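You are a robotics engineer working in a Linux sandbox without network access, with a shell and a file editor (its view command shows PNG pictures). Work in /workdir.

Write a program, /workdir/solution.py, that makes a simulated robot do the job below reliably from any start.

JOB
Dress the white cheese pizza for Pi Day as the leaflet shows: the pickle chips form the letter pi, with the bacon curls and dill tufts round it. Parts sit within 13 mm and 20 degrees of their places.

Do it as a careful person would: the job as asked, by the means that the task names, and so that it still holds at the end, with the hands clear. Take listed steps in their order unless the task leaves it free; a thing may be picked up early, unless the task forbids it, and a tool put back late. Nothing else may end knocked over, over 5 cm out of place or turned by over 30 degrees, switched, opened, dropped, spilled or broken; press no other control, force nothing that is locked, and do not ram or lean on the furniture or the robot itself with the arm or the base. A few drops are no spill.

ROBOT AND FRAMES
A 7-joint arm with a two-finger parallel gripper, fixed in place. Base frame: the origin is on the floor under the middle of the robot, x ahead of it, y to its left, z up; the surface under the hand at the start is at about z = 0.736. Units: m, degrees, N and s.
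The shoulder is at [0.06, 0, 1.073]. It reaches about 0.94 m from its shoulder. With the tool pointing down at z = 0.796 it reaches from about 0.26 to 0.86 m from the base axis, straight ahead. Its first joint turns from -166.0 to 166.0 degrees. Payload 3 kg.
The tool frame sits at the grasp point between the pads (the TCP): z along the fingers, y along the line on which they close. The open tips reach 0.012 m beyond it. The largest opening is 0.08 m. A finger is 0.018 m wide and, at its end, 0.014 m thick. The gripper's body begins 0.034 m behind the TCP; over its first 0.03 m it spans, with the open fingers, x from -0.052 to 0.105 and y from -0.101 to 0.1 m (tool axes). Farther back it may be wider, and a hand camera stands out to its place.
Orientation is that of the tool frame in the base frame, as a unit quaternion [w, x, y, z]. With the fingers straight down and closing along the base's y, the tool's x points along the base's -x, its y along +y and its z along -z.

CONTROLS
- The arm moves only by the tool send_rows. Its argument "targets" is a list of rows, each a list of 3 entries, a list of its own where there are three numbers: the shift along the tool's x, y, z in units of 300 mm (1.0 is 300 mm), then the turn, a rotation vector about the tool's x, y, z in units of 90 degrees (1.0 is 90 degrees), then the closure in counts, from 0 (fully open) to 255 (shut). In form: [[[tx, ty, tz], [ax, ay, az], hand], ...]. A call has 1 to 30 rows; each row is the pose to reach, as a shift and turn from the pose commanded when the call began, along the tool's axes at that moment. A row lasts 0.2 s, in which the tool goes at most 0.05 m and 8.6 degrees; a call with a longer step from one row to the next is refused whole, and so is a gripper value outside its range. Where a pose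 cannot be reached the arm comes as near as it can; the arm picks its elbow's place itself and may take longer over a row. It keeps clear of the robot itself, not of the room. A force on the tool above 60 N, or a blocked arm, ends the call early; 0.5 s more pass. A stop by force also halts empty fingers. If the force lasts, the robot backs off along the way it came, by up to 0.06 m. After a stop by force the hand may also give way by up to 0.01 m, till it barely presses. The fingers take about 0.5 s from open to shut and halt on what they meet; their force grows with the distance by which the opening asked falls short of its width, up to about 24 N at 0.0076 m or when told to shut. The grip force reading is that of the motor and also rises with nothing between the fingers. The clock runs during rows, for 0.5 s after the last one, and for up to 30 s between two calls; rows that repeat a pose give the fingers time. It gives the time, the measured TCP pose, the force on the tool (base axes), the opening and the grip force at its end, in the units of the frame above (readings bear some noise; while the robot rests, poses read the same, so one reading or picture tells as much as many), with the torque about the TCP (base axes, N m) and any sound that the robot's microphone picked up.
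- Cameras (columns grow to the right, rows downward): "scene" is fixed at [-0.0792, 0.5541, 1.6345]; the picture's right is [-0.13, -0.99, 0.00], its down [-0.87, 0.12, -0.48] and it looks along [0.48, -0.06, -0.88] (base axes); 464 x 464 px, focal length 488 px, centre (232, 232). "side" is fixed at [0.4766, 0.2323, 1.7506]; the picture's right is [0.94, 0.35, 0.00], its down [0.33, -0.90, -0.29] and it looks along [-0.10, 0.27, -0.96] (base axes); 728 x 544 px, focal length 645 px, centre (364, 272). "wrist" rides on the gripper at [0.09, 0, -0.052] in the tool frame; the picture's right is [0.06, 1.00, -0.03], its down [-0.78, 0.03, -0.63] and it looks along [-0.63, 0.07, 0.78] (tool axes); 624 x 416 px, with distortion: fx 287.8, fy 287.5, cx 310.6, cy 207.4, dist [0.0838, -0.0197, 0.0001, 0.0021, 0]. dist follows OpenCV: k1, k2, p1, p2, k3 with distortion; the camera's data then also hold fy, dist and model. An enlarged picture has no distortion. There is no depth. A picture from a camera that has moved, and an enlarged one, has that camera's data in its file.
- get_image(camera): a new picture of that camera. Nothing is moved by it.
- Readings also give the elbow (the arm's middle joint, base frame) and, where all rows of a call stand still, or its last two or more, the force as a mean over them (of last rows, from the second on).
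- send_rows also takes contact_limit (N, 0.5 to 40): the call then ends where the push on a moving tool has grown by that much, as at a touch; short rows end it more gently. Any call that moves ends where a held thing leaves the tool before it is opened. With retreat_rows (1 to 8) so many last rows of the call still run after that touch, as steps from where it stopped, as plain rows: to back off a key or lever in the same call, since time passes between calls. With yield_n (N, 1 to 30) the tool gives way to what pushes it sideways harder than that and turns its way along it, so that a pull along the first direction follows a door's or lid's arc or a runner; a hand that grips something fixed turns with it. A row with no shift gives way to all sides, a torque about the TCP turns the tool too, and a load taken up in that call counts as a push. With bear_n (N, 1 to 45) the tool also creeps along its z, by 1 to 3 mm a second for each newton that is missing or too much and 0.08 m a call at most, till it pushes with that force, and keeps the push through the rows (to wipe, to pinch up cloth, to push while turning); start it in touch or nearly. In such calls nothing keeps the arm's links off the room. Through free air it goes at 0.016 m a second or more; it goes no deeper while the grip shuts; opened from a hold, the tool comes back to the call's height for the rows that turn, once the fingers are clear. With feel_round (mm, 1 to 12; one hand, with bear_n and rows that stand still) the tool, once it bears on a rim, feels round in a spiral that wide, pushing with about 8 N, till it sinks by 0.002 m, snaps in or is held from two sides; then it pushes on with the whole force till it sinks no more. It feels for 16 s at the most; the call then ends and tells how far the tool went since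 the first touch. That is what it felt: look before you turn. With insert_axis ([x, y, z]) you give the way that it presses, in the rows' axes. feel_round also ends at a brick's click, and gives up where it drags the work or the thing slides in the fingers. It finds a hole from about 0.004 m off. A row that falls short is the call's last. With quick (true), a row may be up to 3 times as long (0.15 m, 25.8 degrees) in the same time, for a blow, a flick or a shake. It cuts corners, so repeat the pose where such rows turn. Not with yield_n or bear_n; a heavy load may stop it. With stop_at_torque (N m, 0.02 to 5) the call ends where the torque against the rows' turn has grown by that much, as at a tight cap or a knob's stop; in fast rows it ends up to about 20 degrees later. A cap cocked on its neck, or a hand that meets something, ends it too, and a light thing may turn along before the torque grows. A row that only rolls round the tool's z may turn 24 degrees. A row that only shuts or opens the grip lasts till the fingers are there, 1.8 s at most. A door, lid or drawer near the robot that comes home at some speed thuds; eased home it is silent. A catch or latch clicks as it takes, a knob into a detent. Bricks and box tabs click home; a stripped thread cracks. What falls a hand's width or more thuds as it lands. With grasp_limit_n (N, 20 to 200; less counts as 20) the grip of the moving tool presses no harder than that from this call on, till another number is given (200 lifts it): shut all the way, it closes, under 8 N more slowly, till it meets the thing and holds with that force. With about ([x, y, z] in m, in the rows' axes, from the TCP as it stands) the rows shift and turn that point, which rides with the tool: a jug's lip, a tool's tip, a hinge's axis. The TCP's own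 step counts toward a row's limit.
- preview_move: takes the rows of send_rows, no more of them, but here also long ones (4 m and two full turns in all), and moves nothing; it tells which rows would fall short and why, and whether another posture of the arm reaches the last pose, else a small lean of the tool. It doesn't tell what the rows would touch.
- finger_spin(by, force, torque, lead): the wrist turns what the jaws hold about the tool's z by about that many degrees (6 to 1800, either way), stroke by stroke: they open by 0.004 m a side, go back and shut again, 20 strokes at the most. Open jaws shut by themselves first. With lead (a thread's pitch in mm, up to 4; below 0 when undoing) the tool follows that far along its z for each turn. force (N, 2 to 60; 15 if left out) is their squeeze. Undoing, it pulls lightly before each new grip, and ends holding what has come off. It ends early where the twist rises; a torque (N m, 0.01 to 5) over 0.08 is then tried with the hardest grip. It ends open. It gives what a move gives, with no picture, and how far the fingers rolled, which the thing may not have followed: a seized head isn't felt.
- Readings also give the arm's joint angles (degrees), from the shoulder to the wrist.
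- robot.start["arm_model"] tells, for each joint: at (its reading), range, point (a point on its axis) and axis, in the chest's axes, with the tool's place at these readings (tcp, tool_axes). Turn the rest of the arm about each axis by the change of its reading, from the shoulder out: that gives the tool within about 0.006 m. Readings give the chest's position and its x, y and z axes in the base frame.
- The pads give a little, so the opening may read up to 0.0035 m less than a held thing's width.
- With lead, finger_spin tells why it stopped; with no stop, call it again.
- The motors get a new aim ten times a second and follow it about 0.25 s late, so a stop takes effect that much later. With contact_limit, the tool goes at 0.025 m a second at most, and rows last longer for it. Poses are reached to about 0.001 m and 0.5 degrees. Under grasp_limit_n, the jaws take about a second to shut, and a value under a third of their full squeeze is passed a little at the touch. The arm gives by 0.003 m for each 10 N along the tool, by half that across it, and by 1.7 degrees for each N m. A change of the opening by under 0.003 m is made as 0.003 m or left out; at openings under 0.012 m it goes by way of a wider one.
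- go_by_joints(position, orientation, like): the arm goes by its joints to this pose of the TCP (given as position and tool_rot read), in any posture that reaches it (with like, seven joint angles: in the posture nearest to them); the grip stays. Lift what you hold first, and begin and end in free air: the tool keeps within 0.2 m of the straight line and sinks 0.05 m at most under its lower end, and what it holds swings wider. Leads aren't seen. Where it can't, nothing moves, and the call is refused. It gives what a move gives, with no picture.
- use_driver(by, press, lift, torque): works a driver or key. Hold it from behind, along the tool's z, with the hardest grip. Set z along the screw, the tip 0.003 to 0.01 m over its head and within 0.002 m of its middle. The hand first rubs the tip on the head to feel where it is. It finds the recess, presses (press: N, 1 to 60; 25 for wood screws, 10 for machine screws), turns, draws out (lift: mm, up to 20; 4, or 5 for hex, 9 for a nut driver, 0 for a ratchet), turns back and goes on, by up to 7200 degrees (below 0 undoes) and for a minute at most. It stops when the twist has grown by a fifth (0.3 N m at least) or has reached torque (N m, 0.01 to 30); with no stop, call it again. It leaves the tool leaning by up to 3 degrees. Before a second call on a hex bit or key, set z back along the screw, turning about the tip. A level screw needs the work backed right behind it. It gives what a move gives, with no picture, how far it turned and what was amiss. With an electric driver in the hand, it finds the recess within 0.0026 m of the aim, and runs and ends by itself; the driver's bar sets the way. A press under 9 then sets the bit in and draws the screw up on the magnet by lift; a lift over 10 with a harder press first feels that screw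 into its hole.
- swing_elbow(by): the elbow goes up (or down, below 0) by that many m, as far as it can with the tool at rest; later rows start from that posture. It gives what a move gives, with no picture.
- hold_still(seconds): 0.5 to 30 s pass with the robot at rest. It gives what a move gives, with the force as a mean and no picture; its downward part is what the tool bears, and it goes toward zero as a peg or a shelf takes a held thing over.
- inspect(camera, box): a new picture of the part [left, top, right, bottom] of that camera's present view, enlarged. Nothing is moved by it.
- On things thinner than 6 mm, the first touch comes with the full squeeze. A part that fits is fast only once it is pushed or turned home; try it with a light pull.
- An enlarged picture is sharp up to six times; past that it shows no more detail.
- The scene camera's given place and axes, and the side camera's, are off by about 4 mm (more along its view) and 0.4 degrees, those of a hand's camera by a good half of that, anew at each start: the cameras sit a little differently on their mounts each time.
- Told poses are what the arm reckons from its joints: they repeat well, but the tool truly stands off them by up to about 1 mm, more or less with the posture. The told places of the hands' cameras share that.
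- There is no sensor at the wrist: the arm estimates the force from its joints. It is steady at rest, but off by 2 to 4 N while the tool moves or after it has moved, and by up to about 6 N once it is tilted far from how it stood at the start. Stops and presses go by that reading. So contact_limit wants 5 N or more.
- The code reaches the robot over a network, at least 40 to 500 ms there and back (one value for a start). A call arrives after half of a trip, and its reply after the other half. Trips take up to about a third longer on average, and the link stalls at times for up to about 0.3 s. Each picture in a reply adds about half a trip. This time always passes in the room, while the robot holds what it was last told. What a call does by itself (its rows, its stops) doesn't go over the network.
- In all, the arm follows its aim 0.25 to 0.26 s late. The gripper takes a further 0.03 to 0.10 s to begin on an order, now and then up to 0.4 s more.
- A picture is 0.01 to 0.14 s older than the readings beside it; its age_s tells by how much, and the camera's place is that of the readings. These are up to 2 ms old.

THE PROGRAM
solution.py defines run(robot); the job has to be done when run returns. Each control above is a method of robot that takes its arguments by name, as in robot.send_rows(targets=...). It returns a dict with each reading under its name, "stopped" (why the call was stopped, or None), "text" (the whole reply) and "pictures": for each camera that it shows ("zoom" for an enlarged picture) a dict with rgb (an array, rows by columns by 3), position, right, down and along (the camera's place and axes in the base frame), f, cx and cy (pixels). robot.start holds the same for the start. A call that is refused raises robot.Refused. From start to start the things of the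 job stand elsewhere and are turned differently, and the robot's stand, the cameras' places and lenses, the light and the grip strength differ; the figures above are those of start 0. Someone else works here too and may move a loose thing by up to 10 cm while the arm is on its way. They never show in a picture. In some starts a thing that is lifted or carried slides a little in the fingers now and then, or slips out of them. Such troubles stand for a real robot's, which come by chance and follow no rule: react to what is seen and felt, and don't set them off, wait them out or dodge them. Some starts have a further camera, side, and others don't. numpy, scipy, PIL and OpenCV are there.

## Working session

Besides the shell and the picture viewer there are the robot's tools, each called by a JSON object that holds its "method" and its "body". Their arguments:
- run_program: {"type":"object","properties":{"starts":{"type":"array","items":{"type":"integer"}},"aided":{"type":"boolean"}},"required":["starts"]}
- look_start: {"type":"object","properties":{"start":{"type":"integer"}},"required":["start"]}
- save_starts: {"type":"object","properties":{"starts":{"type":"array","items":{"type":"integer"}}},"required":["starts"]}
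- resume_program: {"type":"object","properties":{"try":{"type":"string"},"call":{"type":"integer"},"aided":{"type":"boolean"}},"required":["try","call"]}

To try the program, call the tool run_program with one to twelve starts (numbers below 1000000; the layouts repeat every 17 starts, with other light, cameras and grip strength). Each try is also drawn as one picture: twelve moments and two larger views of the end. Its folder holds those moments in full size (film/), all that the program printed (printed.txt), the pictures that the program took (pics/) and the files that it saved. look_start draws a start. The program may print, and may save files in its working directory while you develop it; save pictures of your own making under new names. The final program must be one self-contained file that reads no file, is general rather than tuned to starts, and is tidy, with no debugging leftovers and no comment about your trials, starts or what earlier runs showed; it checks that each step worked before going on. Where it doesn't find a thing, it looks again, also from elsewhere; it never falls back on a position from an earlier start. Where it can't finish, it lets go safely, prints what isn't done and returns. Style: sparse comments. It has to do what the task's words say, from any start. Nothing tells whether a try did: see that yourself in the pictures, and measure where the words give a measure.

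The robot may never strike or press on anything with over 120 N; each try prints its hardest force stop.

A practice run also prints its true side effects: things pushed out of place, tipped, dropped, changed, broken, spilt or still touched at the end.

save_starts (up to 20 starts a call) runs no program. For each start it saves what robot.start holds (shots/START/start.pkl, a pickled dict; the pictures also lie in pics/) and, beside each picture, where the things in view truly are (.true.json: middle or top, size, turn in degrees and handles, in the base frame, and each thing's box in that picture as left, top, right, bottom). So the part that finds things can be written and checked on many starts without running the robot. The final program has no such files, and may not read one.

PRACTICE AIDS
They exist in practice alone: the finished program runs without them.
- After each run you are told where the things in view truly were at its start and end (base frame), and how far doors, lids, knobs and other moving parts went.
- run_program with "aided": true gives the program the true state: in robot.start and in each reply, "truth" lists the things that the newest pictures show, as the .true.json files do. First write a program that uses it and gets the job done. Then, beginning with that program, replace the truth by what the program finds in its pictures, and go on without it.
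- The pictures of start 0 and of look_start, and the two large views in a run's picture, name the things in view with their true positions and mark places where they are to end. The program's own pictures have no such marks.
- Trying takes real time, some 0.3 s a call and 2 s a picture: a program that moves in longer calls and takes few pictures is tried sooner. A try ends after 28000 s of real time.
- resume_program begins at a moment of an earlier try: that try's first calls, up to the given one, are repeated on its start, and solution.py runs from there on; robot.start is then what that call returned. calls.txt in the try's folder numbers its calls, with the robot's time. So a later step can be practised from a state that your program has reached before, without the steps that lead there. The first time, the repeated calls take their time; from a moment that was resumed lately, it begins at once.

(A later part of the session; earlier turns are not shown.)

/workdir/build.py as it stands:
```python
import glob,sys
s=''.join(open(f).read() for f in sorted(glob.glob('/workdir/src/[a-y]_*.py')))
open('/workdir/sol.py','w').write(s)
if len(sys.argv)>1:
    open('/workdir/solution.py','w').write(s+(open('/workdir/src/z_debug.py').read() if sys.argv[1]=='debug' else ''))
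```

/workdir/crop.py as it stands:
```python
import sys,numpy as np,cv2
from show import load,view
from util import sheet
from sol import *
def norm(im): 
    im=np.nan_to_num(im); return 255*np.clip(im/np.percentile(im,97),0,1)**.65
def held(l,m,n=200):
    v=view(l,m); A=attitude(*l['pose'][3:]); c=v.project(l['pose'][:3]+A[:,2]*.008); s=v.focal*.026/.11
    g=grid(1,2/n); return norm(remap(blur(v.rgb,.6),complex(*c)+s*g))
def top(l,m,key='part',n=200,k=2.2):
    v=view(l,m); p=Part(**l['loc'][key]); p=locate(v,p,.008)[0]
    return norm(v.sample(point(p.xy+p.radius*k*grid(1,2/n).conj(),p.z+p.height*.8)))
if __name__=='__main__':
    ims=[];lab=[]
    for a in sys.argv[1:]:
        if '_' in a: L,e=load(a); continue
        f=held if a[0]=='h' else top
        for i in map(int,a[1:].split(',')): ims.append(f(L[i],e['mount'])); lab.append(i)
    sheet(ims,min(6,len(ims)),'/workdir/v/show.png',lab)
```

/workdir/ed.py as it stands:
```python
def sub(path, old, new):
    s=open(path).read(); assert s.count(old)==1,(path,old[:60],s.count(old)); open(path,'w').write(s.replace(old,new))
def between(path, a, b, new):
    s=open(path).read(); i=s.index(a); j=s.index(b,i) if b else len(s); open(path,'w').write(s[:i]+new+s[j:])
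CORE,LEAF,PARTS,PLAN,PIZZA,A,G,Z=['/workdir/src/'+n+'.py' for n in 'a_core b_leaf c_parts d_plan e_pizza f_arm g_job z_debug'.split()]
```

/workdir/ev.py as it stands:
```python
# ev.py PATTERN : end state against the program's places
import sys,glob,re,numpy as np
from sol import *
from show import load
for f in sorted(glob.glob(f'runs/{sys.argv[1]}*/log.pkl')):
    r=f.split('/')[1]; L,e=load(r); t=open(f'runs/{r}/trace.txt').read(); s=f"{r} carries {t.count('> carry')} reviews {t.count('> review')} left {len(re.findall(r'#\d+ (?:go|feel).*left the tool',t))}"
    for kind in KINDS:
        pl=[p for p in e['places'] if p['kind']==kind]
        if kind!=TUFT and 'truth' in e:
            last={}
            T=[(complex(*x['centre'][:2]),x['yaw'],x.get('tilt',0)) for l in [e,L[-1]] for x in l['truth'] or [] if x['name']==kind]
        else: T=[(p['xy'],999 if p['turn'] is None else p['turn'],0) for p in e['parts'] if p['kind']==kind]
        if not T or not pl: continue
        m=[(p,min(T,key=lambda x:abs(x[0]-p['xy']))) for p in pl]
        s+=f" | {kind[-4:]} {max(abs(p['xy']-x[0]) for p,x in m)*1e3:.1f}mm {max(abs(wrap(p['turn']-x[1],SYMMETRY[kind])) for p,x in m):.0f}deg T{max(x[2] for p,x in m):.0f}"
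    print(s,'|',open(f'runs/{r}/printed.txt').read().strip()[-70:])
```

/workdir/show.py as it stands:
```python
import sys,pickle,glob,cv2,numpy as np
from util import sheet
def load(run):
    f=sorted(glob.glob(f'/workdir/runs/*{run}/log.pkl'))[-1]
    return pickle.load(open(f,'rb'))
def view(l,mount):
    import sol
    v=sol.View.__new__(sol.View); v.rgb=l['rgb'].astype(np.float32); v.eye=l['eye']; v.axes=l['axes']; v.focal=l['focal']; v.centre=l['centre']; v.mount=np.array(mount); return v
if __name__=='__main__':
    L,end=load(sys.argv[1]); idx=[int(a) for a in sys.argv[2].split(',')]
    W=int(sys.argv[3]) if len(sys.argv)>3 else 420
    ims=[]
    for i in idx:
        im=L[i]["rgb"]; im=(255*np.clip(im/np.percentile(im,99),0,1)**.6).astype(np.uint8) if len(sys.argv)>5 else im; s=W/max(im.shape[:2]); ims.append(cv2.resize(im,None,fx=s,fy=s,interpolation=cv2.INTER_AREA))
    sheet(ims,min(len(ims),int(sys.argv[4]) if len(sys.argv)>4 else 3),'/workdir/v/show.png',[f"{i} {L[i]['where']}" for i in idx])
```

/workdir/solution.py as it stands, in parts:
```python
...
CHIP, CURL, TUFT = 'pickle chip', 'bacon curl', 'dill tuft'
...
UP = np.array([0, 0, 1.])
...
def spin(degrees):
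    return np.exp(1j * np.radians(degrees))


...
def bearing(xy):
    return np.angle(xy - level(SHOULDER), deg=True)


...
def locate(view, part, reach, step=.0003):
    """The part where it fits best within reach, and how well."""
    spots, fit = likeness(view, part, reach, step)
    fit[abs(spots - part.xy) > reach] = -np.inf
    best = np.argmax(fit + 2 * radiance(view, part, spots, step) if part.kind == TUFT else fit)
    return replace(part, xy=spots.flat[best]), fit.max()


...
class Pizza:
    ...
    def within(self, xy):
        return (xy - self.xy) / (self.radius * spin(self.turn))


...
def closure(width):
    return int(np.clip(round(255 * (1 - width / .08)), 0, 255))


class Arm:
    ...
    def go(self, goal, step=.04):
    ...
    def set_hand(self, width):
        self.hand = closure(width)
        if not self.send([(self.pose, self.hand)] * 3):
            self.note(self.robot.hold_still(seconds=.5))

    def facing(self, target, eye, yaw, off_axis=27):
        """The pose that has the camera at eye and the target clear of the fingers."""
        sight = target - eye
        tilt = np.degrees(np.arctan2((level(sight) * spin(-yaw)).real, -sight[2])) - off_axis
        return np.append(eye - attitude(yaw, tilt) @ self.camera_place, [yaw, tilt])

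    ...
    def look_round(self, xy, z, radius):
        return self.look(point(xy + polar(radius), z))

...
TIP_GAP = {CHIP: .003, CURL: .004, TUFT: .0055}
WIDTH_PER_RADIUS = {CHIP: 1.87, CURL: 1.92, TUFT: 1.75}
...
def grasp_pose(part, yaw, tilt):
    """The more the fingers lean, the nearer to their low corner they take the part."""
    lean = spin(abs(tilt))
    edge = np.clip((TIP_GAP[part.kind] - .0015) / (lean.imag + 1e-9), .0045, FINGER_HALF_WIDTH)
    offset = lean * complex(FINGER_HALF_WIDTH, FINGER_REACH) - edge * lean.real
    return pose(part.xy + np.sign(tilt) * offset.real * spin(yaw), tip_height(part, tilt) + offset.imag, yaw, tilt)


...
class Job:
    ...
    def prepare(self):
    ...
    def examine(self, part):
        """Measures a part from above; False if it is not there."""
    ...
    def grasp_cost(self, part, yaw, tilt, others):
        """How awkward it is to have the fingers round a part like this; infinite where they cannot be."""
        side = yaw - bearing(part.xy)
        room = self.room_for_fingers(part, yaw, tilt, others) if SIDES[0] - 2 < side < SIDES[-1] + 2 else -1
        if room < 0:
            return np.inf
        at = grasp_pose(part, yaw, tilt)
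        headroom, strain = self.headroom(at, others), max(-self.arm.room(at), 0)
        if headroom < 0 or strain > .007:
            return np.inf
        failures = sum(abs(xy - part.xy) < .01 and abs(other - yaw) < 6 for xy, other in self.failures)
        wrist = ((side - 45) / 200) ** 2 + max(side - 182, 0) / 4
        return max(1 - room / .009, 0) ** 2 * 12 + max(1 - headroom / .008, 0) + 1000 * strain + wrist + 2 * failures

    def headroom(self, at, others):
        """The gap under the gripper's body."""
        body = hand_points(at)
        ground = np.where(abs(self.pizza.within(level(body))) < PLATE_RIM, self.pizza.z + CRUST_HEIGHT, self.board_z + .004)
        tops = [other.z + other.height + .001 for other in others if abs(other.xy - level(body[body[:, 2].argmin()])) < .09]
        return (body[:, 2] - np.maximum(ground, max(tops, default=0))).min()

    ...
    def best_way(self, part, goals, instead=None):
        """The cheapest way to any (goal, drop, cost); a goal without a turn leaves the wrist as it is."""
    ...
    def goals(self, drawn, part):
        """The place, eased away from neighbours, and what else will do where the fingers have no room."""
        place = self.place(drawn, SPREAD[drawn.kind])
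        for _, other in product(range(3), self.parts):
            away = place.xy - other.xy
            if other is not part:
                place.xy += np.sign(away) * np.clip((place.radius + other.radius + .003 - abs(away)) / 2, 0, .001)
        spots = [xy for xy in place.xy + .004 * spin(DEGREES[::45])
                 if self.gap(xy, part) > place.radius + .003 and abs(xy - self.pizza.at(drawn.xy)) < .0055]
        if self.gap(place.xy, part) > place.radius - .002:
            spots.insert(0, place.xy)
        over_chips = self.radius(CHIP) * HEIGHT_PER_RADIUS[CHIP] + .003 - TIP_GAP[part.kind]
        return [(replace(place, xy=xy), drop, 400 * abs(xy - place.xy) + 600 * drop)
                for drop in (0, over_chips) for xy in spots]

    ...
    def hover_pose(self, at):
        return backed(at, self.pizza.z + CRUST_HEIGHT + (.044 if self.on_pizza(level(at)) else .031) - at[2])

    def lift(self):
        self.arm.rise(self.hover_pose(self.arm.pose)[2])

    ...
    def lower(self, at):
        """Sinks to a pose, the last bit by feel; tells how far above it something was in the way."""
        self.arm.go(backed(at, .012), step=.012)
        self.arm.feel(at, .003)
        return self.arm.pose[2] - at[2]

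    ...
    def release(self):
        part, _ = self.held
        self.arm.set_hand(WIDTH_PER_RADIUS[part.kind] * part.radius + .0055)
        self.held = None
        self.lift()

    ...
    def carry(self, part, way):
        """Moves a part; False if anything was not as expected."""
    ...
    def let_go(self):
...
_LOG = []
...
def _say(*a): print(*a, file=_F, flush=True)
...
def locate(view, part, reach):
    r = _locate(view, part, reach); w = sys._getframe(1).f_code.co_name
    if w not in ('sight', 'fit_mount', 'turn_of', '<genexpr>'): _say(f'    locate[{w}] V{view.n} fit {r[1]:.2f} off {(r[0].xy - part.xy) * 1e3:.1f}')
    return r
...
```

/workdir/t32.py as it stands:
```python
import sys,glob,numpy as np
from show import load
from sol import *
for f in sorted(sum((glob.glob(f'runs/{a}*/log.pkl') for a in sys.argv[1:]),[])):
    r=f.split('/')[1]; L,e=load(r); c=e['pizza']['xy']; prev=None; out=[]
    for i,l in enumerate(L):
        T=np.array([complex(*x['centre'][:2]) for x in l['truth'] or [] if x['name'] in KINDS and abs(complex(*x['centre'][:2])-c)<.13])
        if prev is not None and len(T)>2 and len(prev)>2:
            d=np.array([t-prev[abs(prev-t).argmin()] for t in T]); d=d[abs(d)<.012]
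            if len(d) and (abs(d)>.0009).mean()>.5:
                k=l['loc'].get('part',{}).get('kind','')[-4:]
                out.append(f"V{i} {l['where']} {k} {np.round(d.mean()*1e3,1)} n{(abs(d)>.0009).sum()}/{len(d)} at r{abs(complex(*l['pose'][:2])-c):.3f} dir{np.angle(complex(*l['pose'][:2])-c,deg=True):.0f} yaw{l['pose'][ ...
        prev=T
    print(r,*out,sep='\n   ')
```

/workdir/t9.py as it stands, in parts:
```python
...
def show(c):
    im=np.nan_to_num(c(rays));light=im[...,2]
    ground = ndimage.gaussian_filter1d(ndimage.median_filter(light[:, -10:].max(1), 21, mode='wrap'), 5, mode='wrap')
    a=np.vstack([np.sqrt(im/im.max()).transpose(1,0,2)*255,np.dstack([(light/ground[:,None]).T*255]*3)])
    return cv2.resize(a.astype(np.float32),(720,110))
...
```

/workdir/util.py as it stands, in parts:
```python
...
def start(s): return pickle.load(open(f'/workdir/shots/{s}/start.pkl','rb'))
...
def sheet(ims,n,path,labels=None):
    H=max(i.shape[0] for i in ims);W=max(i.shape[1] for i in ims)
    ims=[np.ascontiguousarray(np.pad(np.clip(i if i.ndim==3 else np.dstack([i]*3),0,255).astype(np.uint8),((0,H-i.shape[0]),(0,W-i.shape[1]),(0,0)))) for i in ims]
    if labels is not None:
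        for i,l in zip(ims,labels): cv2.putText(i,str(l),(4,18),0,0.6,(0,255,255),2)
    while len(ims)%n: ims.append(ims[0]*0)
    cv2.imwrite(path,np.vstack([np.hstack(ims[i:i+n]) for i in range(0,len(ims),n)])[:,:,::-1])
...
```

```bash
cd /workdir && python ev.py 044; python t32.py 044; for s in 60 64; do python tr.py 044_start$s | cut -c1-230 | grep -n -E "tuft|NO|review" | head -24; done
```

```text
044_start10 carries 22 reviews 3 left 0 | chip 5.7mm 2deg T0 | curl 1.6mm 1deg T0 | tuft 1.9mm 2deg T0 | The pizza is dressed.
044_start48 carries 20 reviews 3 left 0 | chip 5.1mm 2deg T0 | curl 6.0mm 1deg T0 | tuft 3.4mm 2deg T0 | The pizza is dressed.
044_start57 carries 19 reviews 3 left 0 | chip 6.5mm 2deg T0 | curl 1.4mm 2deg T0 | tuft 5.0mm 5deg T0 | The pizza is dressed.
044_start60 carries 32 reviews 14 left 1 | chip 4.4mm 4deg T0 | curl 2.6mm 4deg T0 | tuft 38.7mm 11deg T0 | topped, as some parts could not be put right. Not done: 1 x dill tuft.
044_start61 carries 22 reviews 3 left 0 | chip 5.7mm 2deg T0 | curl 3.9mm 2deg T0 | tuft 1.6mm 2deg T0 | The pizza is dressed.
044_start64 carries 29 reviews 20 left 1 | chip 4.2mm 4deg T0 | curl 1.6mm 12deg T0 | tuft 14.5mm 46deg T0 | topped, as some parts could not be put right. Not done: 1 x dill tuft.
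044_start10
044_start48
044_start57
044_start60
044_start61
044_start64
15:review  @333s measure_pizza V73 <pizza 0.5937,0.4352 z0.7664 R0.1377 t251.0> survey parts [13, 3, 3] unknown 6 boards 2 #234stand_back:
22:review  @421s measure_pizza V96 <pizza 0.5940,0.4349 z0.7664 R0.1377 t251.0> survey parts [13, 3, 3] unknown 3 boards 2
26:examine  <tuft .809,.180 tNone> @445s V106:.89/3
27:C tuft .805,.180 t185 > .648,.370 c5.7 y52>118 drop6 @448s V107:.89/2 f9.0 V108:.23/29 V110:.86/1
28:examine  <tuft .649,.370 tNone> @467s V111:.88/1
29:examine  <tuft .837,.233 tNone> @469s V112:.89/2
30:C tuft .835,.233 t137 > .736,.206 c10.8 y3>3 tilt7 @472s V113:.88/1 f10.3 V114:.20/30 V115:.88/2
31:examine  <tuft .737,.206 tNone> @492s V116:.90/1
32:C tuft .736,.205 t139 > .670,.449 c6.2 y7>119 drop6 @496s V117:.88/1 f13.8 V118:.12/30 V120:.85/3
33:examine  <tuft .671,.446 tNone> @517s V121:.89/1
34:examine  <tuft .864,.294 tNone> @518s V122:.89/3
35:C tuft .861,.293 t354 > .736,.206 c21.3 y210>207 tilt-23 @521s V123:.88/0 V124:.34/22 V125:.80/5
36:examine  <tuft .738,.211 tNone> @540s V126:.80/2 V127:.79/0 V128:.83/1 V129:.82/3
37:examine  <tuft .738,.207 tNone> @549s V130:.84/3 V131:.83/1 V132:.81/1 V133:.81/0
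38:C tuft .739,.211 tNone > .736,.206 c0.0 y63>63 @559s V134:.84/2 V135:.85/24 PICK-NO CARRY-NO
39:review  @571s measure_pizza V137 <pizza 0.5940,0.4349 z0.7664 R0.1377 t251.0> survey parts [13, 3, 3] unknown 1 boards 2
43:examine  <tuft .649,.370 t252> @597s V147:.88/0
44:examine  <tuft .672,.446 t252> @599s V148:.89/0
45:examine  <tuft .750,.191 tNone> @601s V149:.89/7
46:C tuft .744,.191 t302 > .524,.458 c2.2 y170>119 @604s V150:.86/4 f2.6 V151:.85/1 PICK-NO CARRY-NO
47:review  @613s measure_pizza V153 <pizza 0.5940,0.4349 z0.7664 R0.1377 t251.0> survey parts [13, 3, 3] unknown 1 boards 2 #437stand_back:
51:examine  <tuft .649,.369 t252> @641s V163:.88/0
52:examine  <tuft .673,.445 t252> @642s V164:.88/1
53:examine  <tuft .750,.188 tNone> @644s V165:.89/6
16:review  @338s measure_pizza V76 <pizza 0.5382,0.4259 z0.7638 R0.1546 t325.0> survey parts [13, 3, 3] unknown 6 boards 2
23:review  @422s measure_pizza V99 <pizza 0.5379,0.4253 z0.7638 R0.1546 t325.0> survey parts [13, 3, 3] unknown 3 boards 2
27:examine  <tuft .696,.172 tNone> @446s V109:.88/1
28:C tuft .695,.173 t163 > .547,.516 c6.1 y29>191 drop7 @449s V110:.87/0 f9.8 V111:.26/30 V113:.72/5
29:examine  <tuft .542,.518 tNone> @472s V114:.83/4
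30:C tuft .546,.518 t189 > .547,.516 c8.7 y65>201 drop7 @474s V115:.77/2 #333feel:TOUCH V116:.73/14 PICK-NO CARRY-NO
31:review  @484s measure_pizza V118 <pizza 0.5382,0.4256 z0.7638 R0.1546 t325.0> survey parts [13, 3, 3] unknown 3 boards 2
35:examine  <tuft .535,.525 tNone> @508s V128:.77/3 V129:.65/0 V130:.75/0 V131:.68/0
36:examine  <tuft .534,.522 tNone> @517s V132:.73/1 V133:.75/1 V134:.68/0 V135:.77/0 V136:.77/1
37:C tuft .534,.521 tNone > .289,.518 c7.0 y70>88 @529s V137:.75/5 #377feel:TOUCH #379feel:TOUCH short7 PICK-NO CARRY-NO
38:review  @539s measure_pizza V139 <pizza 0.5379,0.4256 z0.7638 R0.1546 t325.0> survey parts [13, 3, 3] unknown 3 boards 2
42:examine  <tuft .536,.524 tNone> @564s V149:.77/3 V150:.67/1 V151:.76/0 V152:.65/1
43:examine  <tuft .534,.522 tNone> @572s V153:.73/0 V154:.76/1 V155:.68/0 V156:.77/0 V157:.78/0
44:C tuft .534,.522 tNone > .289,.518 c10.8 y70>88 @584s V158:.75/4 #421feel:TOUCH #423feel:TOUCH short6 PICK-NO CARRY-NO
45:review  @594s measure_pizza V160 <pizza 0.5382,0.4256 z0.7638 R0.1546 t325.0> survey parts [13, 3, 3] unknown 3 boards 2
49:examine  <tuft .536,.524 tNone> @618s V170:.77/3 V171:.66/0 V172:.75/0 V173:.67/1
50:examine  <tuft .534,.522 tNone> @626s V174:.75/1 V175:.76/0 V176:.69/0 V177:.77/1 V178:.78/1
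51:C tuft .534,.521 tNone > .290,.518 c11.3 y62>80 @639s V179:.75/4 #465feel:TOUCH #467feel:TOUCH short8 PICK-NO CARRY-NO
52:review  @649s measure_pizza V181 <pizza 0.5382,0.4256 z0.7638 R0.1546 t325.0> survey parts [13, 3, 3] unknown 3 boards 2
56:examine  <tuft .536,.525 tNone> @674s V191:.78/3 V192:.66/0 V193:.75/1 V194:.65/1
57:examine  <tuft .534,.522 tNone> @682s V195:.75/0 V196:.76/1 V197:.65/1 V198:.77/1 V199:.78/1
58:C tuft .534,.521 tNone > .289,.518 c10.1 y78>96 @695s V200:.75/4 #509feel:TOUCH #511feel:TOUCH short4 PICK-NO CARRY-NO
59:review  @706s measure_pizza V202 <pizza 0.5382,0.4256 z0.7638 R0.1546 t325.0> survey parts [13, 3, 3] unknown 3 boards 2
63:examine  <tuft .535,.524 tNone> @730s V212:.77/3 V213:.67/0 V214:.76/0 V215:.67/1
```

```bash
cd /workdir && python crop.py 044_start60 t122,123 h124 t125,126,127,149,150 h151 044_start64 t109,110 h111,112 t114,115,128,132,133; grep -A9 "V123 " runs/044_start60/trace.txt | cut -c1-150;  grep -A12 "V110 " runs/044_start64/trace.txt | cut -c1-150
```

```text
    locate[pick] V123 fit 0.88 off 0.0+0.0j
  lower  [  0.8576   0.2916   0.7624 210.1356 -23.    ] -> 0.0008
    #363 set_hand w18.9/18.5 f0.3 F[-0.  3. -0.] q[   8   78   23   49  -26   34 -183]  
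    locate[pick] V124 fit 0.34 off 21.6+4.2j
  pick  <tuft 0.8616,0.2939 z0.7471 t354> 210.1356 -23 -> True
  lower  [  0.7318   0.2045   0.7639 207.0004 -23.    ] -> 0.0002
    #369 set_hand w25.8/25.7 f0.0 F[1. 2. 0.] q[  -1   50   16  102  -32    8 -169]  
    locate[carry] V125 fit 0.80 off 2.4+4.5j
> examine  <tuft 0.7384,0.2112 z0.7471 tNone> @540s
    locate[examine] V126 fit 0.80 off 1.8-0.9j
    locate[pick] V110 fit 0.87 off -0.3+0.3j
  lower  [ 0.6952  0.1741  0.7599 29.2969  0.    ] -> 0.0005
    #318 set_hand w22.6/20.4 f9.8 F[ 1. -1.  0.] q[ 47  54 -36  97  43  44 -39]  
    locate[pick] V111 fit 0.26 off -26.1+14.7j
  pick  <tuft 0.6955,0.1738 z0.7424 t163> 29.2969 0 -> True
  pizza_stayed  V112 0.5474+0.5164j -> True
  lower  [  0.5474   0.5164   0.7882 191.2969   0.    ] -> 0.0004
    #325 set_hand w27.6/27.9 f0.1 F[ 1.  1. -1.] q[  52   50   -7   86    8   45 -149]  
    locate[carry] V113 fit 0.72 off -4.8+1.8j
> examine  <tuft 0.5426,0.5182 z0.7638 tNone> @472s
    locate[examine] V114 fit 0.83 off 3.9+0.3j
  examine  -> True
  carry  -> True/workdir/crop.py:6: RuntimeWarning: invalid value encountered in divide
  im=np.nan_to_num(im); return 255*np.clip(im/np.percentile(im,97),0,1)**.65
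/workdir/util.py:27: RuntimeWarning: invalid value encountered in cast
  ims=[np.ascontiguousarray(np.pad(np.clip(i if i.ndim==3 else np.dstack([i]*3),0,255).astype(np.uint8),((0,H-i.shape[0]),(0,W-i.shape[1]),(0,0)))) for i in ims]
```

View /workdir/v/show.png

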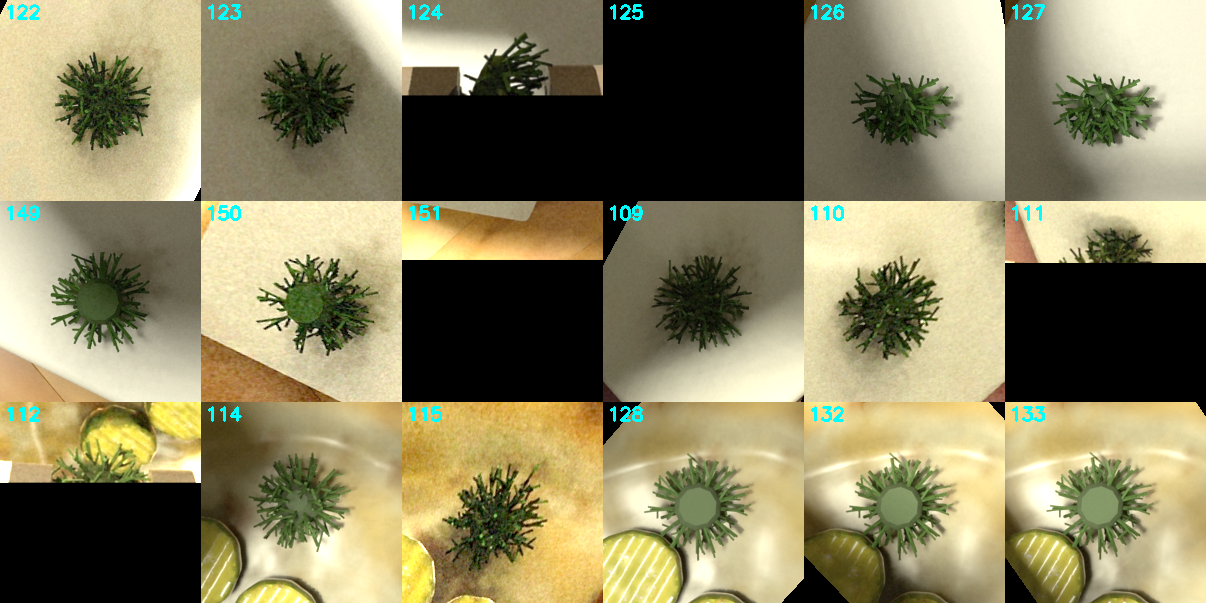

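```bash
cd /workdir && sed -n '/def turn/,$p' src/d_plan.py; grep -n "first_tuft\|self.tuft\|fringe" src/d_plan.py; python - <<'E'
import pickle,glob
s=pickle.load(open(glob.glob('/workdir/shots/*/start.pkl')[0],'rb'))
m=s['arm_model']; print([ (k,) for k in m] if isinstance(m,dict) else type(m)); print(str(m)[:900])
E
cat x_grip2.py | head -50
```

```text
    def turn_evidence(self, kind, colours):
        """How well a part fits its glyph and the glyph's mirror image, for each degree of turn."""
        if kind == CHIP:
            return np.outer([1, 0], np.roll(ridge_evidence(colours), -self.ridges))
        if kind == CURL:
            return np.roll([coil_evidence(colours), coil_evidence(lambda spots: colours(spots.conj()))], -self.notch, 1)
        return np.fft.irfft(fringe(colours, (-.3, -1, .8)) * [self.fringe.conj(), self.fringe], 360) * 180

    def turn(self, kind, tops):
        """A part's turn against its glyph, from its colours in some views; None if unclear or not upright."""
        if kind == TUFT and self.first_tuft:
            fits = np.max([needle_evidence(top, self.first_tuft) for top in tops], 0)
            return float(fits.argmax()) if fits.max() > .33 else None
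        evidence = [self.turn_evidence(kind, top) for top in tops]
        for top, (upright, mirrored) in zip(tops, evidence) if kind != CHIP else ():
            if upright.max() > max(.56 if kind == TUFT else .46, mirrored.max() + .1):
                if kind == TUFT and upright.max() > .6:
                    self.first_tuft = lambda spots: top(spots * spin(upright.argmax()))
                return float(upright.argmax())
        if kind != CHIP and len(tops) < 3:
            return None
        upright, mirrored = sum(evidence)
        apart = abs(wrap(np.arange(len(upright)) - upright.argmax(), len(upright)))
        return float(upright.argmax()) if upright.max() > 1.15 * max(upright[apart > 15].max(), mirrored.max()) else None
41:        rims = {kind: np.mean([fringe(glyph, (-1, 0, 0)) for glyph in self.glyphs(kind)], 0) for kind in (CURL, TUFT)}
43:        self.fringe, self.first_tuft = rims[TUFT], None
78:        return np.fft.irfft(fringe(colours, (-.3, -1, .8)) * [self.fringe.conj(), self.fringe], 360) * 180
82:        if kind == TUFT and self.first_tuft:
83:            fits = np.max([needle_evidence(top, self.first_tuft) for top in tops], 0)
89:                    self.first_tuft = lambda spots: top(spots * spin(upright.argmax()))
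[('at',), ('range',), ('point',), ('axis',), ('slides',), ('tcp',), ('tool_axes',)]
{'at': [65.19, -23.74, 1.16, 146.08, 0.54, 57.59, 66.01], 'range': [[-164.0, 164.0], [-99.0, 99.0], [-164.0, 164.0], [6.0, 174.0], [-164.0, 164.0], [-33.0, 179.0], [-209.0, 119.0]], 'point': [[0.06, 0.0, 0.0], [0.06, 0.0, 0.0], [0.0066, -0.1155, 0.2893], [0.0368, -0.0463, 0.3225], [0.1862, 0.2907, 0.1867], [0.1862, 0.2907, 0.1867], [0.2221, 0.3711, 0.0798]], 'axis': [[0.0, 0.0, 1.0], [-0.9077, 0.4195, 0.0], [-0.1689, -0.3655, 0.9154], [-0.9153, 0.4027, -0.0081], [0.3442, 0.7716, -0.535], [-0.9133, 0.4073, -0.0002], [0.0006, 0.0009, -1.0]], 'slides': [False, False, False, False, False, False, False], 'tcp': [0.2222, 0.3712, -0.0202], 'tool_axes': [[-1.0, 0.0008, -0.0006], [0.0008, 1.0, 0.0009], [0.0006, 0.0009, -1.0]]}
OUT = open('trace.txt', 'w')
def say(*a): print(*a, file=OUT, flush=True)
def top(arm, part):
    arm.hand = 0
    for k in range(3):
        arm.go(arm.facing(part.middle, part.middle + .17 * UP, bearing(part.xy) + (45 if abs(part.xy) < .74 else 150), 14))
        v = arm.look_round(part.xy, part.z, .05)
        old = part.xy
        part, fit = locate(v, part, .03)
        if abs(part.xy - old) < .012: break
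    f = fringe(lambda s: v.sample(point(part.xy + part.radius * s, part.z + part.height * .5)), RIM_CONTRAST[TUFT])
    a = np.fft.irfft(f * REF.conj(), 360) * 180; b = np.fft.irfft(f * REF, 360) * 180
    LOG.append(dict(rgb=v.rgb.astype(np.uint8), where=f'top {a.max():.2f} {b.max():.2f}', eye=v.eye, axes=v.axes, focal=v.focal, centre=v.centre, pose=arm.pose, part=dict(vars(part))))
    part.turn = float((a if a.max() > b.max() else b).argmax())
    return part, fit, a.max(), b.max()
def down(arm, at, step=.004):
    arm.send([(p, arm.hand) for p in arm.route([at], step)], contact_limit=5)

H = np.array([0, 0, .045, 0, 0])

def gp(xy, z, gap, yaw, tilt):
    lean = spin(abs(tilt))
    tip = max(gap / 1000, .0015 + .009 * lean.imag)
    axis = attitude(yaw, tilt)[:, 2]
    return np.r_[point(xy, z + tip + .003 * lean.real) - .009 * axis, yaw, tilt]
def hov(at):
    axis = attitude(*at[3:])[:, 2]
    return at + np.r_[axis * .04 / axis[2], 0, 0]

def tr(robot, xy):
    T = robot.inspect(camera='wrist', box=[300, 200, 340, 240])['truth']
    return min(T, key=lambda t: abs(complex(*t['centre'][:2]) - xy))
def run(robot):
    arm = setup(robot)
    for kind, home, r, trials in ((CHIP, .238+.563j, .0137, CH), (CURL, .622+.308j, .0112, CU)):
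        part = Part(kind, home, .74155, r)
        arm.rise(.85); arm.go(pose(home, .85, 60))
        for w, gap, d in trials:
            t0 = tr(robot, home)
            yaw = 70 + wrap(t0['yaw'] + d - 70, 180)
            arm.hand = closure(.037)
            arm.go(hov(gp(part.xy, part.z, gap, yaw, 0)))
            part, fit = locate(arm.look_round(part.xy, part.z, .06), part, .012)
            at = pose(part.xy, part.z + .012 + gap / 1000, yaw)
            arm.go(at, step=.01)
            arm.hand = closure(w / 1000); arm.send([(arm.pose, arm.hand)] * 3, grasp_limit_n=20)
            s1 = f"{arm.reply['width']*1e3:.1f}/{arm.reply['grip_force']}"
            to = pose(home, at[2], yaw + 20)
            arm.go(hov(at), step=.01); arm.go(hov(to))
            shot(arm, f'd{d} w{w}'); t1 = tr(robot, home)
```

```bash
cd /workdir && python - <<'E'
from ed import *
sub(G,"HEIGHT_PER_RADIUS[CHIP] + .003 - TIP_GAP","HEIGHT_PER_RADIUS[CHIP] + .002 - TIP_GAP")
sub(G,"self.arm.set_hand(WIDTH_PER_RADIUS[part.kind] * part.radius + .0055)","self.arm.set_hand(2 * part.radius + .004)")
sub(G,"max(side - 182, 0) / 4","max(side - 195, 0) / 8")
E
cat > xf.py <<'E'
# xf.py body.py : experiment from a fresh start
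import sys,os
os.system('python build.py; python build.py debug')
s=open('solution.py').read()+'''
def _run(robot):
    j = Job(robot); j.prepare(); body(j, robot); j.let_go()
'''+open(sys.argv[1]).read()
open('solution.py','w').write(s)
E
cat > x5.py <<'E'
def topview(j, part, note):
    a = j.arm; a.hand = 0
    for _ in range(3):
        a.go(a.facing(part.middle, part.middle + .17 * UP, bearing(part.xy) + 90, 14))
        v = a.look_round(part.xy, part.z, .06); seen, fit = locate(v, part, .045)
        off = abs(seen.xy - part.xy); part.xy = seen.xy
        if off < .015: break
    v = a.look_round(part.xy, part.z, .036); _LOG[-1]['note'] = note
    part.xy = locate(v, part, .005)[0].xy
    return fit
def body(j, robot):
    a = j.arm; rng = np.random.default_rng(int(j.pizza.radius * 1e6))
    part = min((p for p in j.parts if p.kind == TUFT), key=lambda p: abs(p.xy))
    j.examine(part); home = j.pizza.xy - .02 * spin(bearing(j.pizza.xy))
    j.carry(part, j.best_way(part, [(replace(part, xy=home, z=j.pizza.z, turn=None), 0, 0)]))
    TIP_GAP[TUFT] = .0015
    for k in range(30):
        t1, t2, h = ((0, 0, .025), (-30, 15, .01), (15, -38, .02))[k % 3]
        yaw = bearing(home) + rng.uniform(0, 180)
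        if j.headroom(grasp_pose(part, yaw, t1), []) < 0: t1 = t1 * .7
        a.hand = closure(2 * part.radius + .014); at = grasp_pose(part, yaw, t1)
        a.go(j.hover_pose(at)); short = j.lower(at); ws = []
        for w in range(4):
            a.set_hand(1.6 * part.radius - .0032 * w); ws.append(f"{a.reply['width']/part.radius:.2f}/{a.reply['grip_force']}")
            if a.reply['grip_force'] > 1: break
        j.lift(); ws.append(f"{a.reply['grip_force']}")
        if a.reply['grip_force'] > .6:
            part.xy = home
            at = grasp_pose(replace(part, z=part.z + h), yaw, t2)
            a.go(j.hover_pose(at)); a.go(at, step=.012); a.set_hand(2 * part.radius + .014); j.lift()
        old = part.xy
        fit = topview(j, part, (t1, t2, h))
        _say('X', k, len(_LOG) - 1, t1, t2, h, f'short {short*1e3:.0f}', *ws, f'moved {abs(part.xy-old)*1e3:.0f} fit {fit:.2f}')
        if fit < .4 or abs(j.pizza.within(part.xy)) > .5: break
E
python xf.py x5.py
```

```text
(no output)
```

{"method": "run_program", "body": {"starts": [60,64,57], "aided": true}}

```text
start 60: the program ran to its end; ended at 187 s after 127 calls; force stops 0; side effects: none; picture: runs/045_start60/film.png
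truly, at the start (base frame, m): pickle chip middle [0.283, 0.511, 0.751], turned -41.0 degrees; pickle chip middle [0.243, 0.55, 0.751], turned -89.0 degrees; pickle chip middle [0.207, 0.588, 0.751], turned 151.0 degrees; pickle chip middle [0.173, 0.628, 0.751], turned -142.0 degrees; pickle chip middle [0.323, 0.55, 0.751], turned 96.0 degrees; pickle chip middle [0.285, 0.586, 0.751], turned -49.0 degrees; pickle chip middle [0.247, 0.625, 0.751], turned -27.0 degrees; pickle chip middle [0.212, 0.668, 0.751], turned 156.0 degrees; pickle chip middle [0.363, 0.586, 0.751], turned -145.0 degrees; pickle chip middle [0.327, 0.625, 0.751], turned 140.0 degrees; pickle chip middle [0.287, 0.663, 0.751], turned -46.0 degrees; pickle chip middle [0.25, 0.703, 0.751], turned -110.0 degrees; pickle chip middle [0.402, 0.622, 0.751], turned -173.0 degrees; bacon curl middle [0.751, 0.191, 0.753], turned 19.0 degrees; bacon curl middle [0.778, 0.285, 0.753], turned 137.0 degrees; bacon curl middle [0.773, 0.324, 0.753], turned -8.0 degrees
truly, at the end (base frame, m): pickle chip middle [0.284, 0.511, 0.751], turned -41.0 degrees; pickle chip middle [0.243, 0.55, 0.751], turned -89.0 degrees; pickle chip middle [0.207, 0.589, 0.751], turned 151.0 degrees; pickle chip middle [0.173, 0.628, 0.751], turned -142.0 degrees; pickle chip middle [0.323, 0.55, 0.751], turned 96.0 degrees; pickle chip middle [0.286, 0.587, 0.751], turned -49.0 degrees; pickle chip middle [0.247, 0.626, 0.751], turned -27.0 degrees; pickle chip middle [0.212, 0.668, 0.751], turned 156.0 degrees; pickle chip middle [0.363, 0.587, 0.751], turned -145.0 degrees; pickle chip middle [0.327, 0.626, 0.751], turned 140.0 degrees; pickle chip middle [0.287, 0.663, 0.751], turned -45.0 degrees; pickle chip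 middle [0.25, 0.703, 0.751], turned -110.0 degrees; pickle chip middle [0.402, 0.623, 0.751], turned -173.0 degrees; bacon curl middle [0.751, 0.191, 0.753], turned 19.0 degrees; bacon curl middle [0.778, 0.285, 0.753], turned 137.0 degrees; bacon curl middle [0.773, 0.324, 0.753], turned -8.0 degrees

start 64: the program ran to its end; ended at 228 s after 164 calls; force stops 0; side effects: none; picture: runs/045_start64/film.png
truly, at the start (base frame, m): pickle chip middle [0.293, 0.513, 0.747], turned -50.0 degrees; pickle chip middle [0.259, 0.558, 0.747], turned -98.0 degrees; pickle chip middle [0.229, 0.603, 0.747], turned 142.0 degrees; pickle chip middle [0.201, 0.648, 0.747], turned -151.0 degrees; pickle chip middle [0.339, 0.546, 0.747], turned 87.0 degrees; pickle chip middle [0.307, 0.589, 0.747], turned -58.0 degrees; pickle chip middle [0.275, 0.634, 0.747], turned -36.0 degrees; pickle chip middle [0.246, 0.682, 0.747], turned 147.0 degrees; pickle chip middle [0.385, 0.576, 0.747], turned -154.0 degrees; pickle chip middle [0.355, 0.621, 0.747], turned 131.0 degrees; pickle chip middle [0.321, 0.665, 0.747], turned -55.0 degrees; pickle chip middle [0.29, 0.711, 0.747], turned -119.0 degrees; pickle chip middle [0.43, 0.606, 0.747], turned 178.0 degrees; bacon curl middle [0.64, 0.197, 0.75], turned 118.0 degrees; bacon curl middle [0.695, 0.235, 0.75], turned -31.0 degrees; bacon curl middle [0.728, 0.28, 0.75], turned -136.0 degrees
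truly, at the end (base frame, m): pickle chip middle [0.294, 0.513, 0.747], turned -50.0 degrees; pickle chip middle [0.259, 0.559, 0.747], turned -98.0 degrees; pickle chip middle [0.229, 0.603, 0.747], turned 142.0 degrees; pickle chip middle [0.201, 0.648, 0.747], turned -151.0 degrees; pickle chip middle [0.339, 0.546, 0.747], turned 87.0 degrees; pickle chip middle [0.307, 0.589, 0.747], turned -58.0 degrees; pickle chip middle [0.275, 0.634, 0.747], turned -36.0 degrees; pickle chip middle [0.246, 0.682, 0.747], turned 147.0 degrees; pickle chip middle [0.386, 0.577, 0.747], turned -154.0 degrees; pickle chip middle [0.355, 0.621, 0.747], turned 131.0 degrees; pickle chip middle [0.321, 0.665, 0.747], turned -55.0 degrees; pickle chip middle [0.29, 0.712, 0.747], turned -119.0 degrees; pickle chip middle [0.43, 0.606, 0.747], turned 178.0 degrees; bacon curl middle [0.64, 0.197, 0.75], turned 118.0 degrees; bacon curl middle [0.695, 0.235, 0.75], turned -31.0 degrees; bacon curl middle [0.728, 0.28, 0.75], turned -136.0 degrees

start 57: the program ran to its end; ended at 505 s after 311 calls; force stops 0; side effects: none; picture: runs/045_start57/film.png
truly, at the start (base frame, m): pickle chip middle [0.291, 0.514, 0.762], turned -56.0 degrees; pickle chip middle [0.261, 0.563, 0.762], turned -104.0 degrees; pickle chip middle [0.235, 0.612, 0.762], turned 136.0 degrees; pickle chip middle [0.212, 0.659, 0.762], turned -157.0 degrees; pickle chip middle [0.34, 0.542, 0.762], turned 81.0 degrees; pickle chip middle [0.313, 0.589, 0.762], turned -64.0 degrees; pickle chip middle [0.285, 0.637, 0.762], turned -42.0 degrees; pickle chip middle [0.261, 0.689, 0.762], turned 141.0 degrees; pickle chip middle [0.39, 0.568, 0.762], turned -160.0 degrees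; pickle chip middle [0.364, 0.616, 0.762], turned 125.0 degrees; pickle chip middle [0.335, 0.664, 0.762], turned -61.0 degrees; pickle chip middle [0.309, 0.714, 0.762], turned -125.0 degrees; pickle chip middle [0.438, 0.593, 0.762], turned 172.0 degrees; bacon curl middle [0.606, 0.148, 0.765], turned -11.0 degrees; bacon curl middle [0.67, 0.201, 0.765], turned -141.0 degrees; bacon curl middle [0.687, 0.253, 0.765], turned -69.0 degrees
truly, at the end (base frame, m): pickle chip middle [0.291, 0.514, 0.762], turned -56.0 degrees; pickle chip middle [0.261, 0.563, 0.762], turned -104.0 degrees; pickle chip middle [0.235, 0.612, 0.762], turned 136.0 degrees; pickle chip middle [0.212, 0.659, 0.762], turned -157.0 degrees; pickle chip middle [0.34, 0.542, 0.762], turned 81.0 degrees; pickle chip middle [0.313, 0.589, 0.762], turned -64.0 degrees; pickle chip middle [0.285, 0.637, 0.762], turned -42.0 degrees; pickle chip middle [0.261, 0.689, 0.762], turned 141.0 degrees; pickle chip middle [0.39, 0.568, 0.762], turned -160.0 degrees; pickle chip middle [0.364, 0.616, 0.762], turned 125.0 degrees; pickle chip middle [0.335, 0.664, 0.762], turned -61.0 degrees; pickle chip middle [0.309, 0.714, 0.762], turned -125.0 degrees; pickle chip middle [0.438, 0.593, 0.762], turned 172.0 degrees; bacon curl middle [0.606, 0.148, 0.765], turned -11.0 degrees; bacon curl middle [0.67, 0.201, 0.765], turned -141.0 degrees; bacon curl middle [0.687, 0.253, 0.765], turned -69.0 degrees
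```

```bash
cd /workdir && grep -h "^X" runs/045_*/trace.txt; cat > notes.py <<'E'
import sys,glob,numpy as np
from show import load,view
from crop import top
from util import sheet
ims=[];lab=[]
for f in sorted(glob.glob(f'runs/{sys.argv[1]}*/log.pkl')):
    r=f.split('/')[1]; L,e=load(r)
    for i,l in enumerate(L):
        if 'note' in l: ims.append(top(l,e['mount'],n=int(sys.argv[2]),k=1.5)); lab.append(f"{r[-2:]} {i}")
sheet(ims,min(len(ims),1400//int(sys.argv[2])),'v/show.png',lab)
E
python notes.py 045 140
```

```text
X 0 28 0 0 0.025 short 0 1.63/0.0 1.38/0.0 1.14/2.8 2.4 moved 27 fit 0.87
X 1 31 -30 15 0.01 short -0 1.66/4.6 0.0 moved 23 fit 0.86
X 2 33 15 -38 0.02 short 0 1.74/6.4 0.1 moved 14 fit 0.82
X 3 35 0 0 0.025 short 0 1.73/4.7 4.7 moved 0 fit 0.87
X 4 37 -30 15 0.01 short 0 1.70/6.6 0.0 moved 14 fit 0.83
X 5 39 15 -38 0.02 short -0 1.78/8.3 7.5 moved 12 fit 0.83
X 6 41 0 0 0.025 short -0 1.74/4.7 4.6 moved 1 fit 0.86
X 7 43 -30 15 0.01 short -0 1.70/4.5 0.1 moved 9 fit 0.83
X 8 46 15 -38 0.02 short 0 1.73/7.8 0.1 moved 33 fit 0.88
X 9 49 0 0 0.025 short -0 1.63/0.0 1.24/0.1 1.24/0.1 0.84/0.1 0.1 moved 35 fit 0.86
X 10 51 -30 15 0.01 short 0 1.74/5.1 4.7 moved 11 fit 0.88
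X 11 53 15 -38 0.02 short -0 1.60/1.1 0.8 moved 11 fit 0.88
X 12 56 0 0 0.025 short -0 1.60/0.1 1.30/0.1 1.06/0.1 1.04/7.3 7.3 moved 18 fit 0.84
X 13 58 -30 15 0.01 short 1 1.70/4.0 0.0 moved 5 fit 0.85
X 14 60 15 -38 0.02 short 1 1.70/8.3 0.0 moved 6 fit 0.85
X 15 62 0 0 0.025 short -1 1.70/10.3 5.8 moved 0 fit 0.86
X 16 65 -30 15 0.01 short -0 1.70/5.4 4.5 moved 19 fit 0.86
X 17 67 15 -38 0.02 short 0 1.80/8.1 6.5 moved 10 fit 0.86
X 18 69 0 0 0.025 short 0 1.73/6.9 0.1 moved 6 fit 0.85
X 19 73 -30 15 0.01 short 0 1.73/5.3 0.3 moved 46 fit 0.48
X 20 77 15 -38 0.02 short 0 1.60/0.2 1.38/0.0 1.06/0.1 0.84/0.0 0.1 moved 43 fit 0.55
X 0 27 0 0 0.025 short -0 1.72/8.3 8.0 moved 2 fit 0.89
X 1 31 -30 15 0.01 short -0 1.54/0.0 1.28/0.0 1.03/0.0 0.80/0.1 0.0 moved 18 fit 0.50
X 2 33 15 -38 0.02 short 1 1.58/0.0 1.30/0.2 1.05/0.1 0.72/0.0 0.1 moved 14 fit 0.51
X 3 35 0 0 0.025 short 0 1.63/0.1 1.28/0.1 1.00/0.1 0.79/0.0 0.0 moved 14 fit 0.55
X 4 39 -30 15 0.01 short -0 1.62/0.1 1.34/0.1 0.99/0.1 0.77/0.1 0.1 moved 38 fit 0.42
X 0 27 0 0 0.025 short 1 1.63/0.0 1.51/13.4 13.1 moved 12 fit 0.84
X 1 30 -30 15 0.01 short 0 1.59/0.0 1.27/0.1 1.03/0.1 0.90/0.1 0.0 moved 31 fit 0.84
X 2 34 15 -38 0.02 short -0 1.55/0.1 1.32/0.1 1.08/0.1 0.86/0.0 0.0 moved 30 fit 0.55
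X 3 38 0 0 0.025 short 0 1.55/0.0 1.32/0.0 1.08/0.0 0.86/0.1 0.0 moved 50 fit 0.54
X 4 42 -30 15 0.01 short 0 1.55/0.0 1.32/0.1 1.08/0.0 0.86/0.0 0.1 moved 43 fit 0.53
X 5 46 15 -38 0.02 short -0 1.55/0.2 1.32/0.1 1.08/0.1 0.86/0.0 0.1 moved 19 fit 0.45
X 6 50 0 0 0.025 short 0 1.55/0.0 1.32/0.1 1.08/0.1 0.86/0.1 0.1 moved 84 fit 0.52
```

View /workdir/v/show.png

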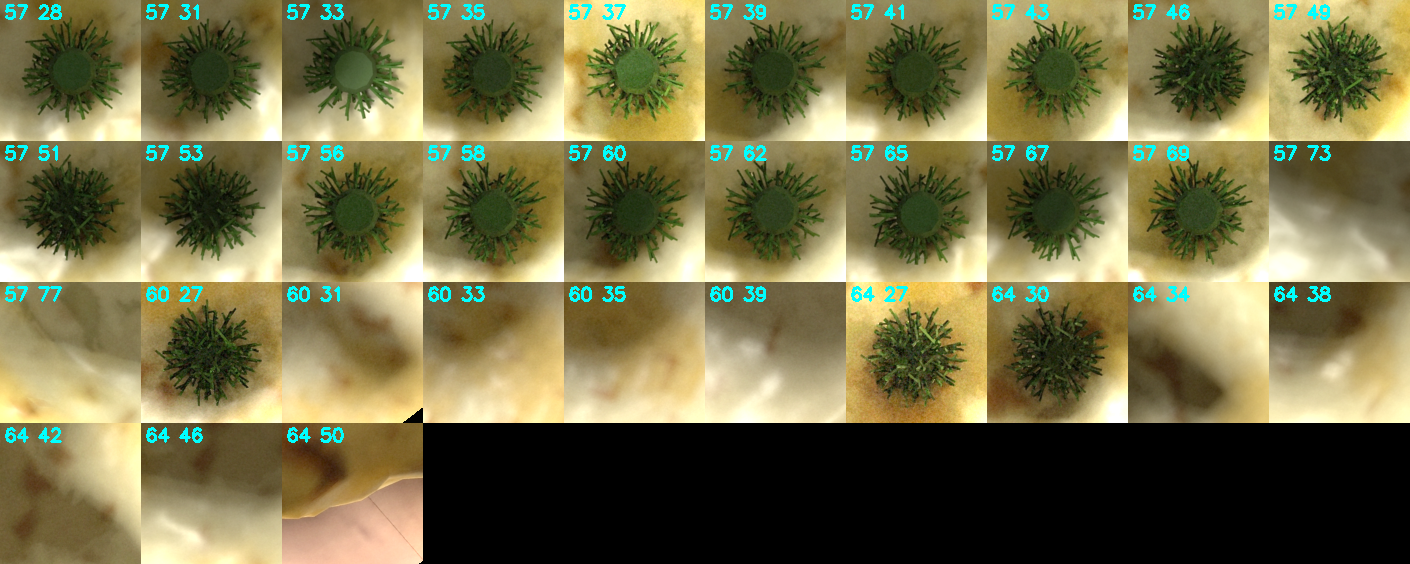

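```bash
cd /workdir && ls runs | tail -4 && grep -n "over_chips =\|side - 195\|set_hand(2" src/g_job.py && python show.py 044_start60 125,126,128,129,131,134,135,150 330 4 g
```

```text
044_start64
045_start57
045_start60
045_start64
396:        wrist = ((side - 45) / 200) ** 2 + max(side - 195, 0) / 8
446:        over_chips = self.radius(CHIP) * HEIGHT_PER_RADIUS[CHIP] + .002 - TIP_GAP[part.kind]
492:        self.arm.set_hand(2 * part.radius + .004)
```

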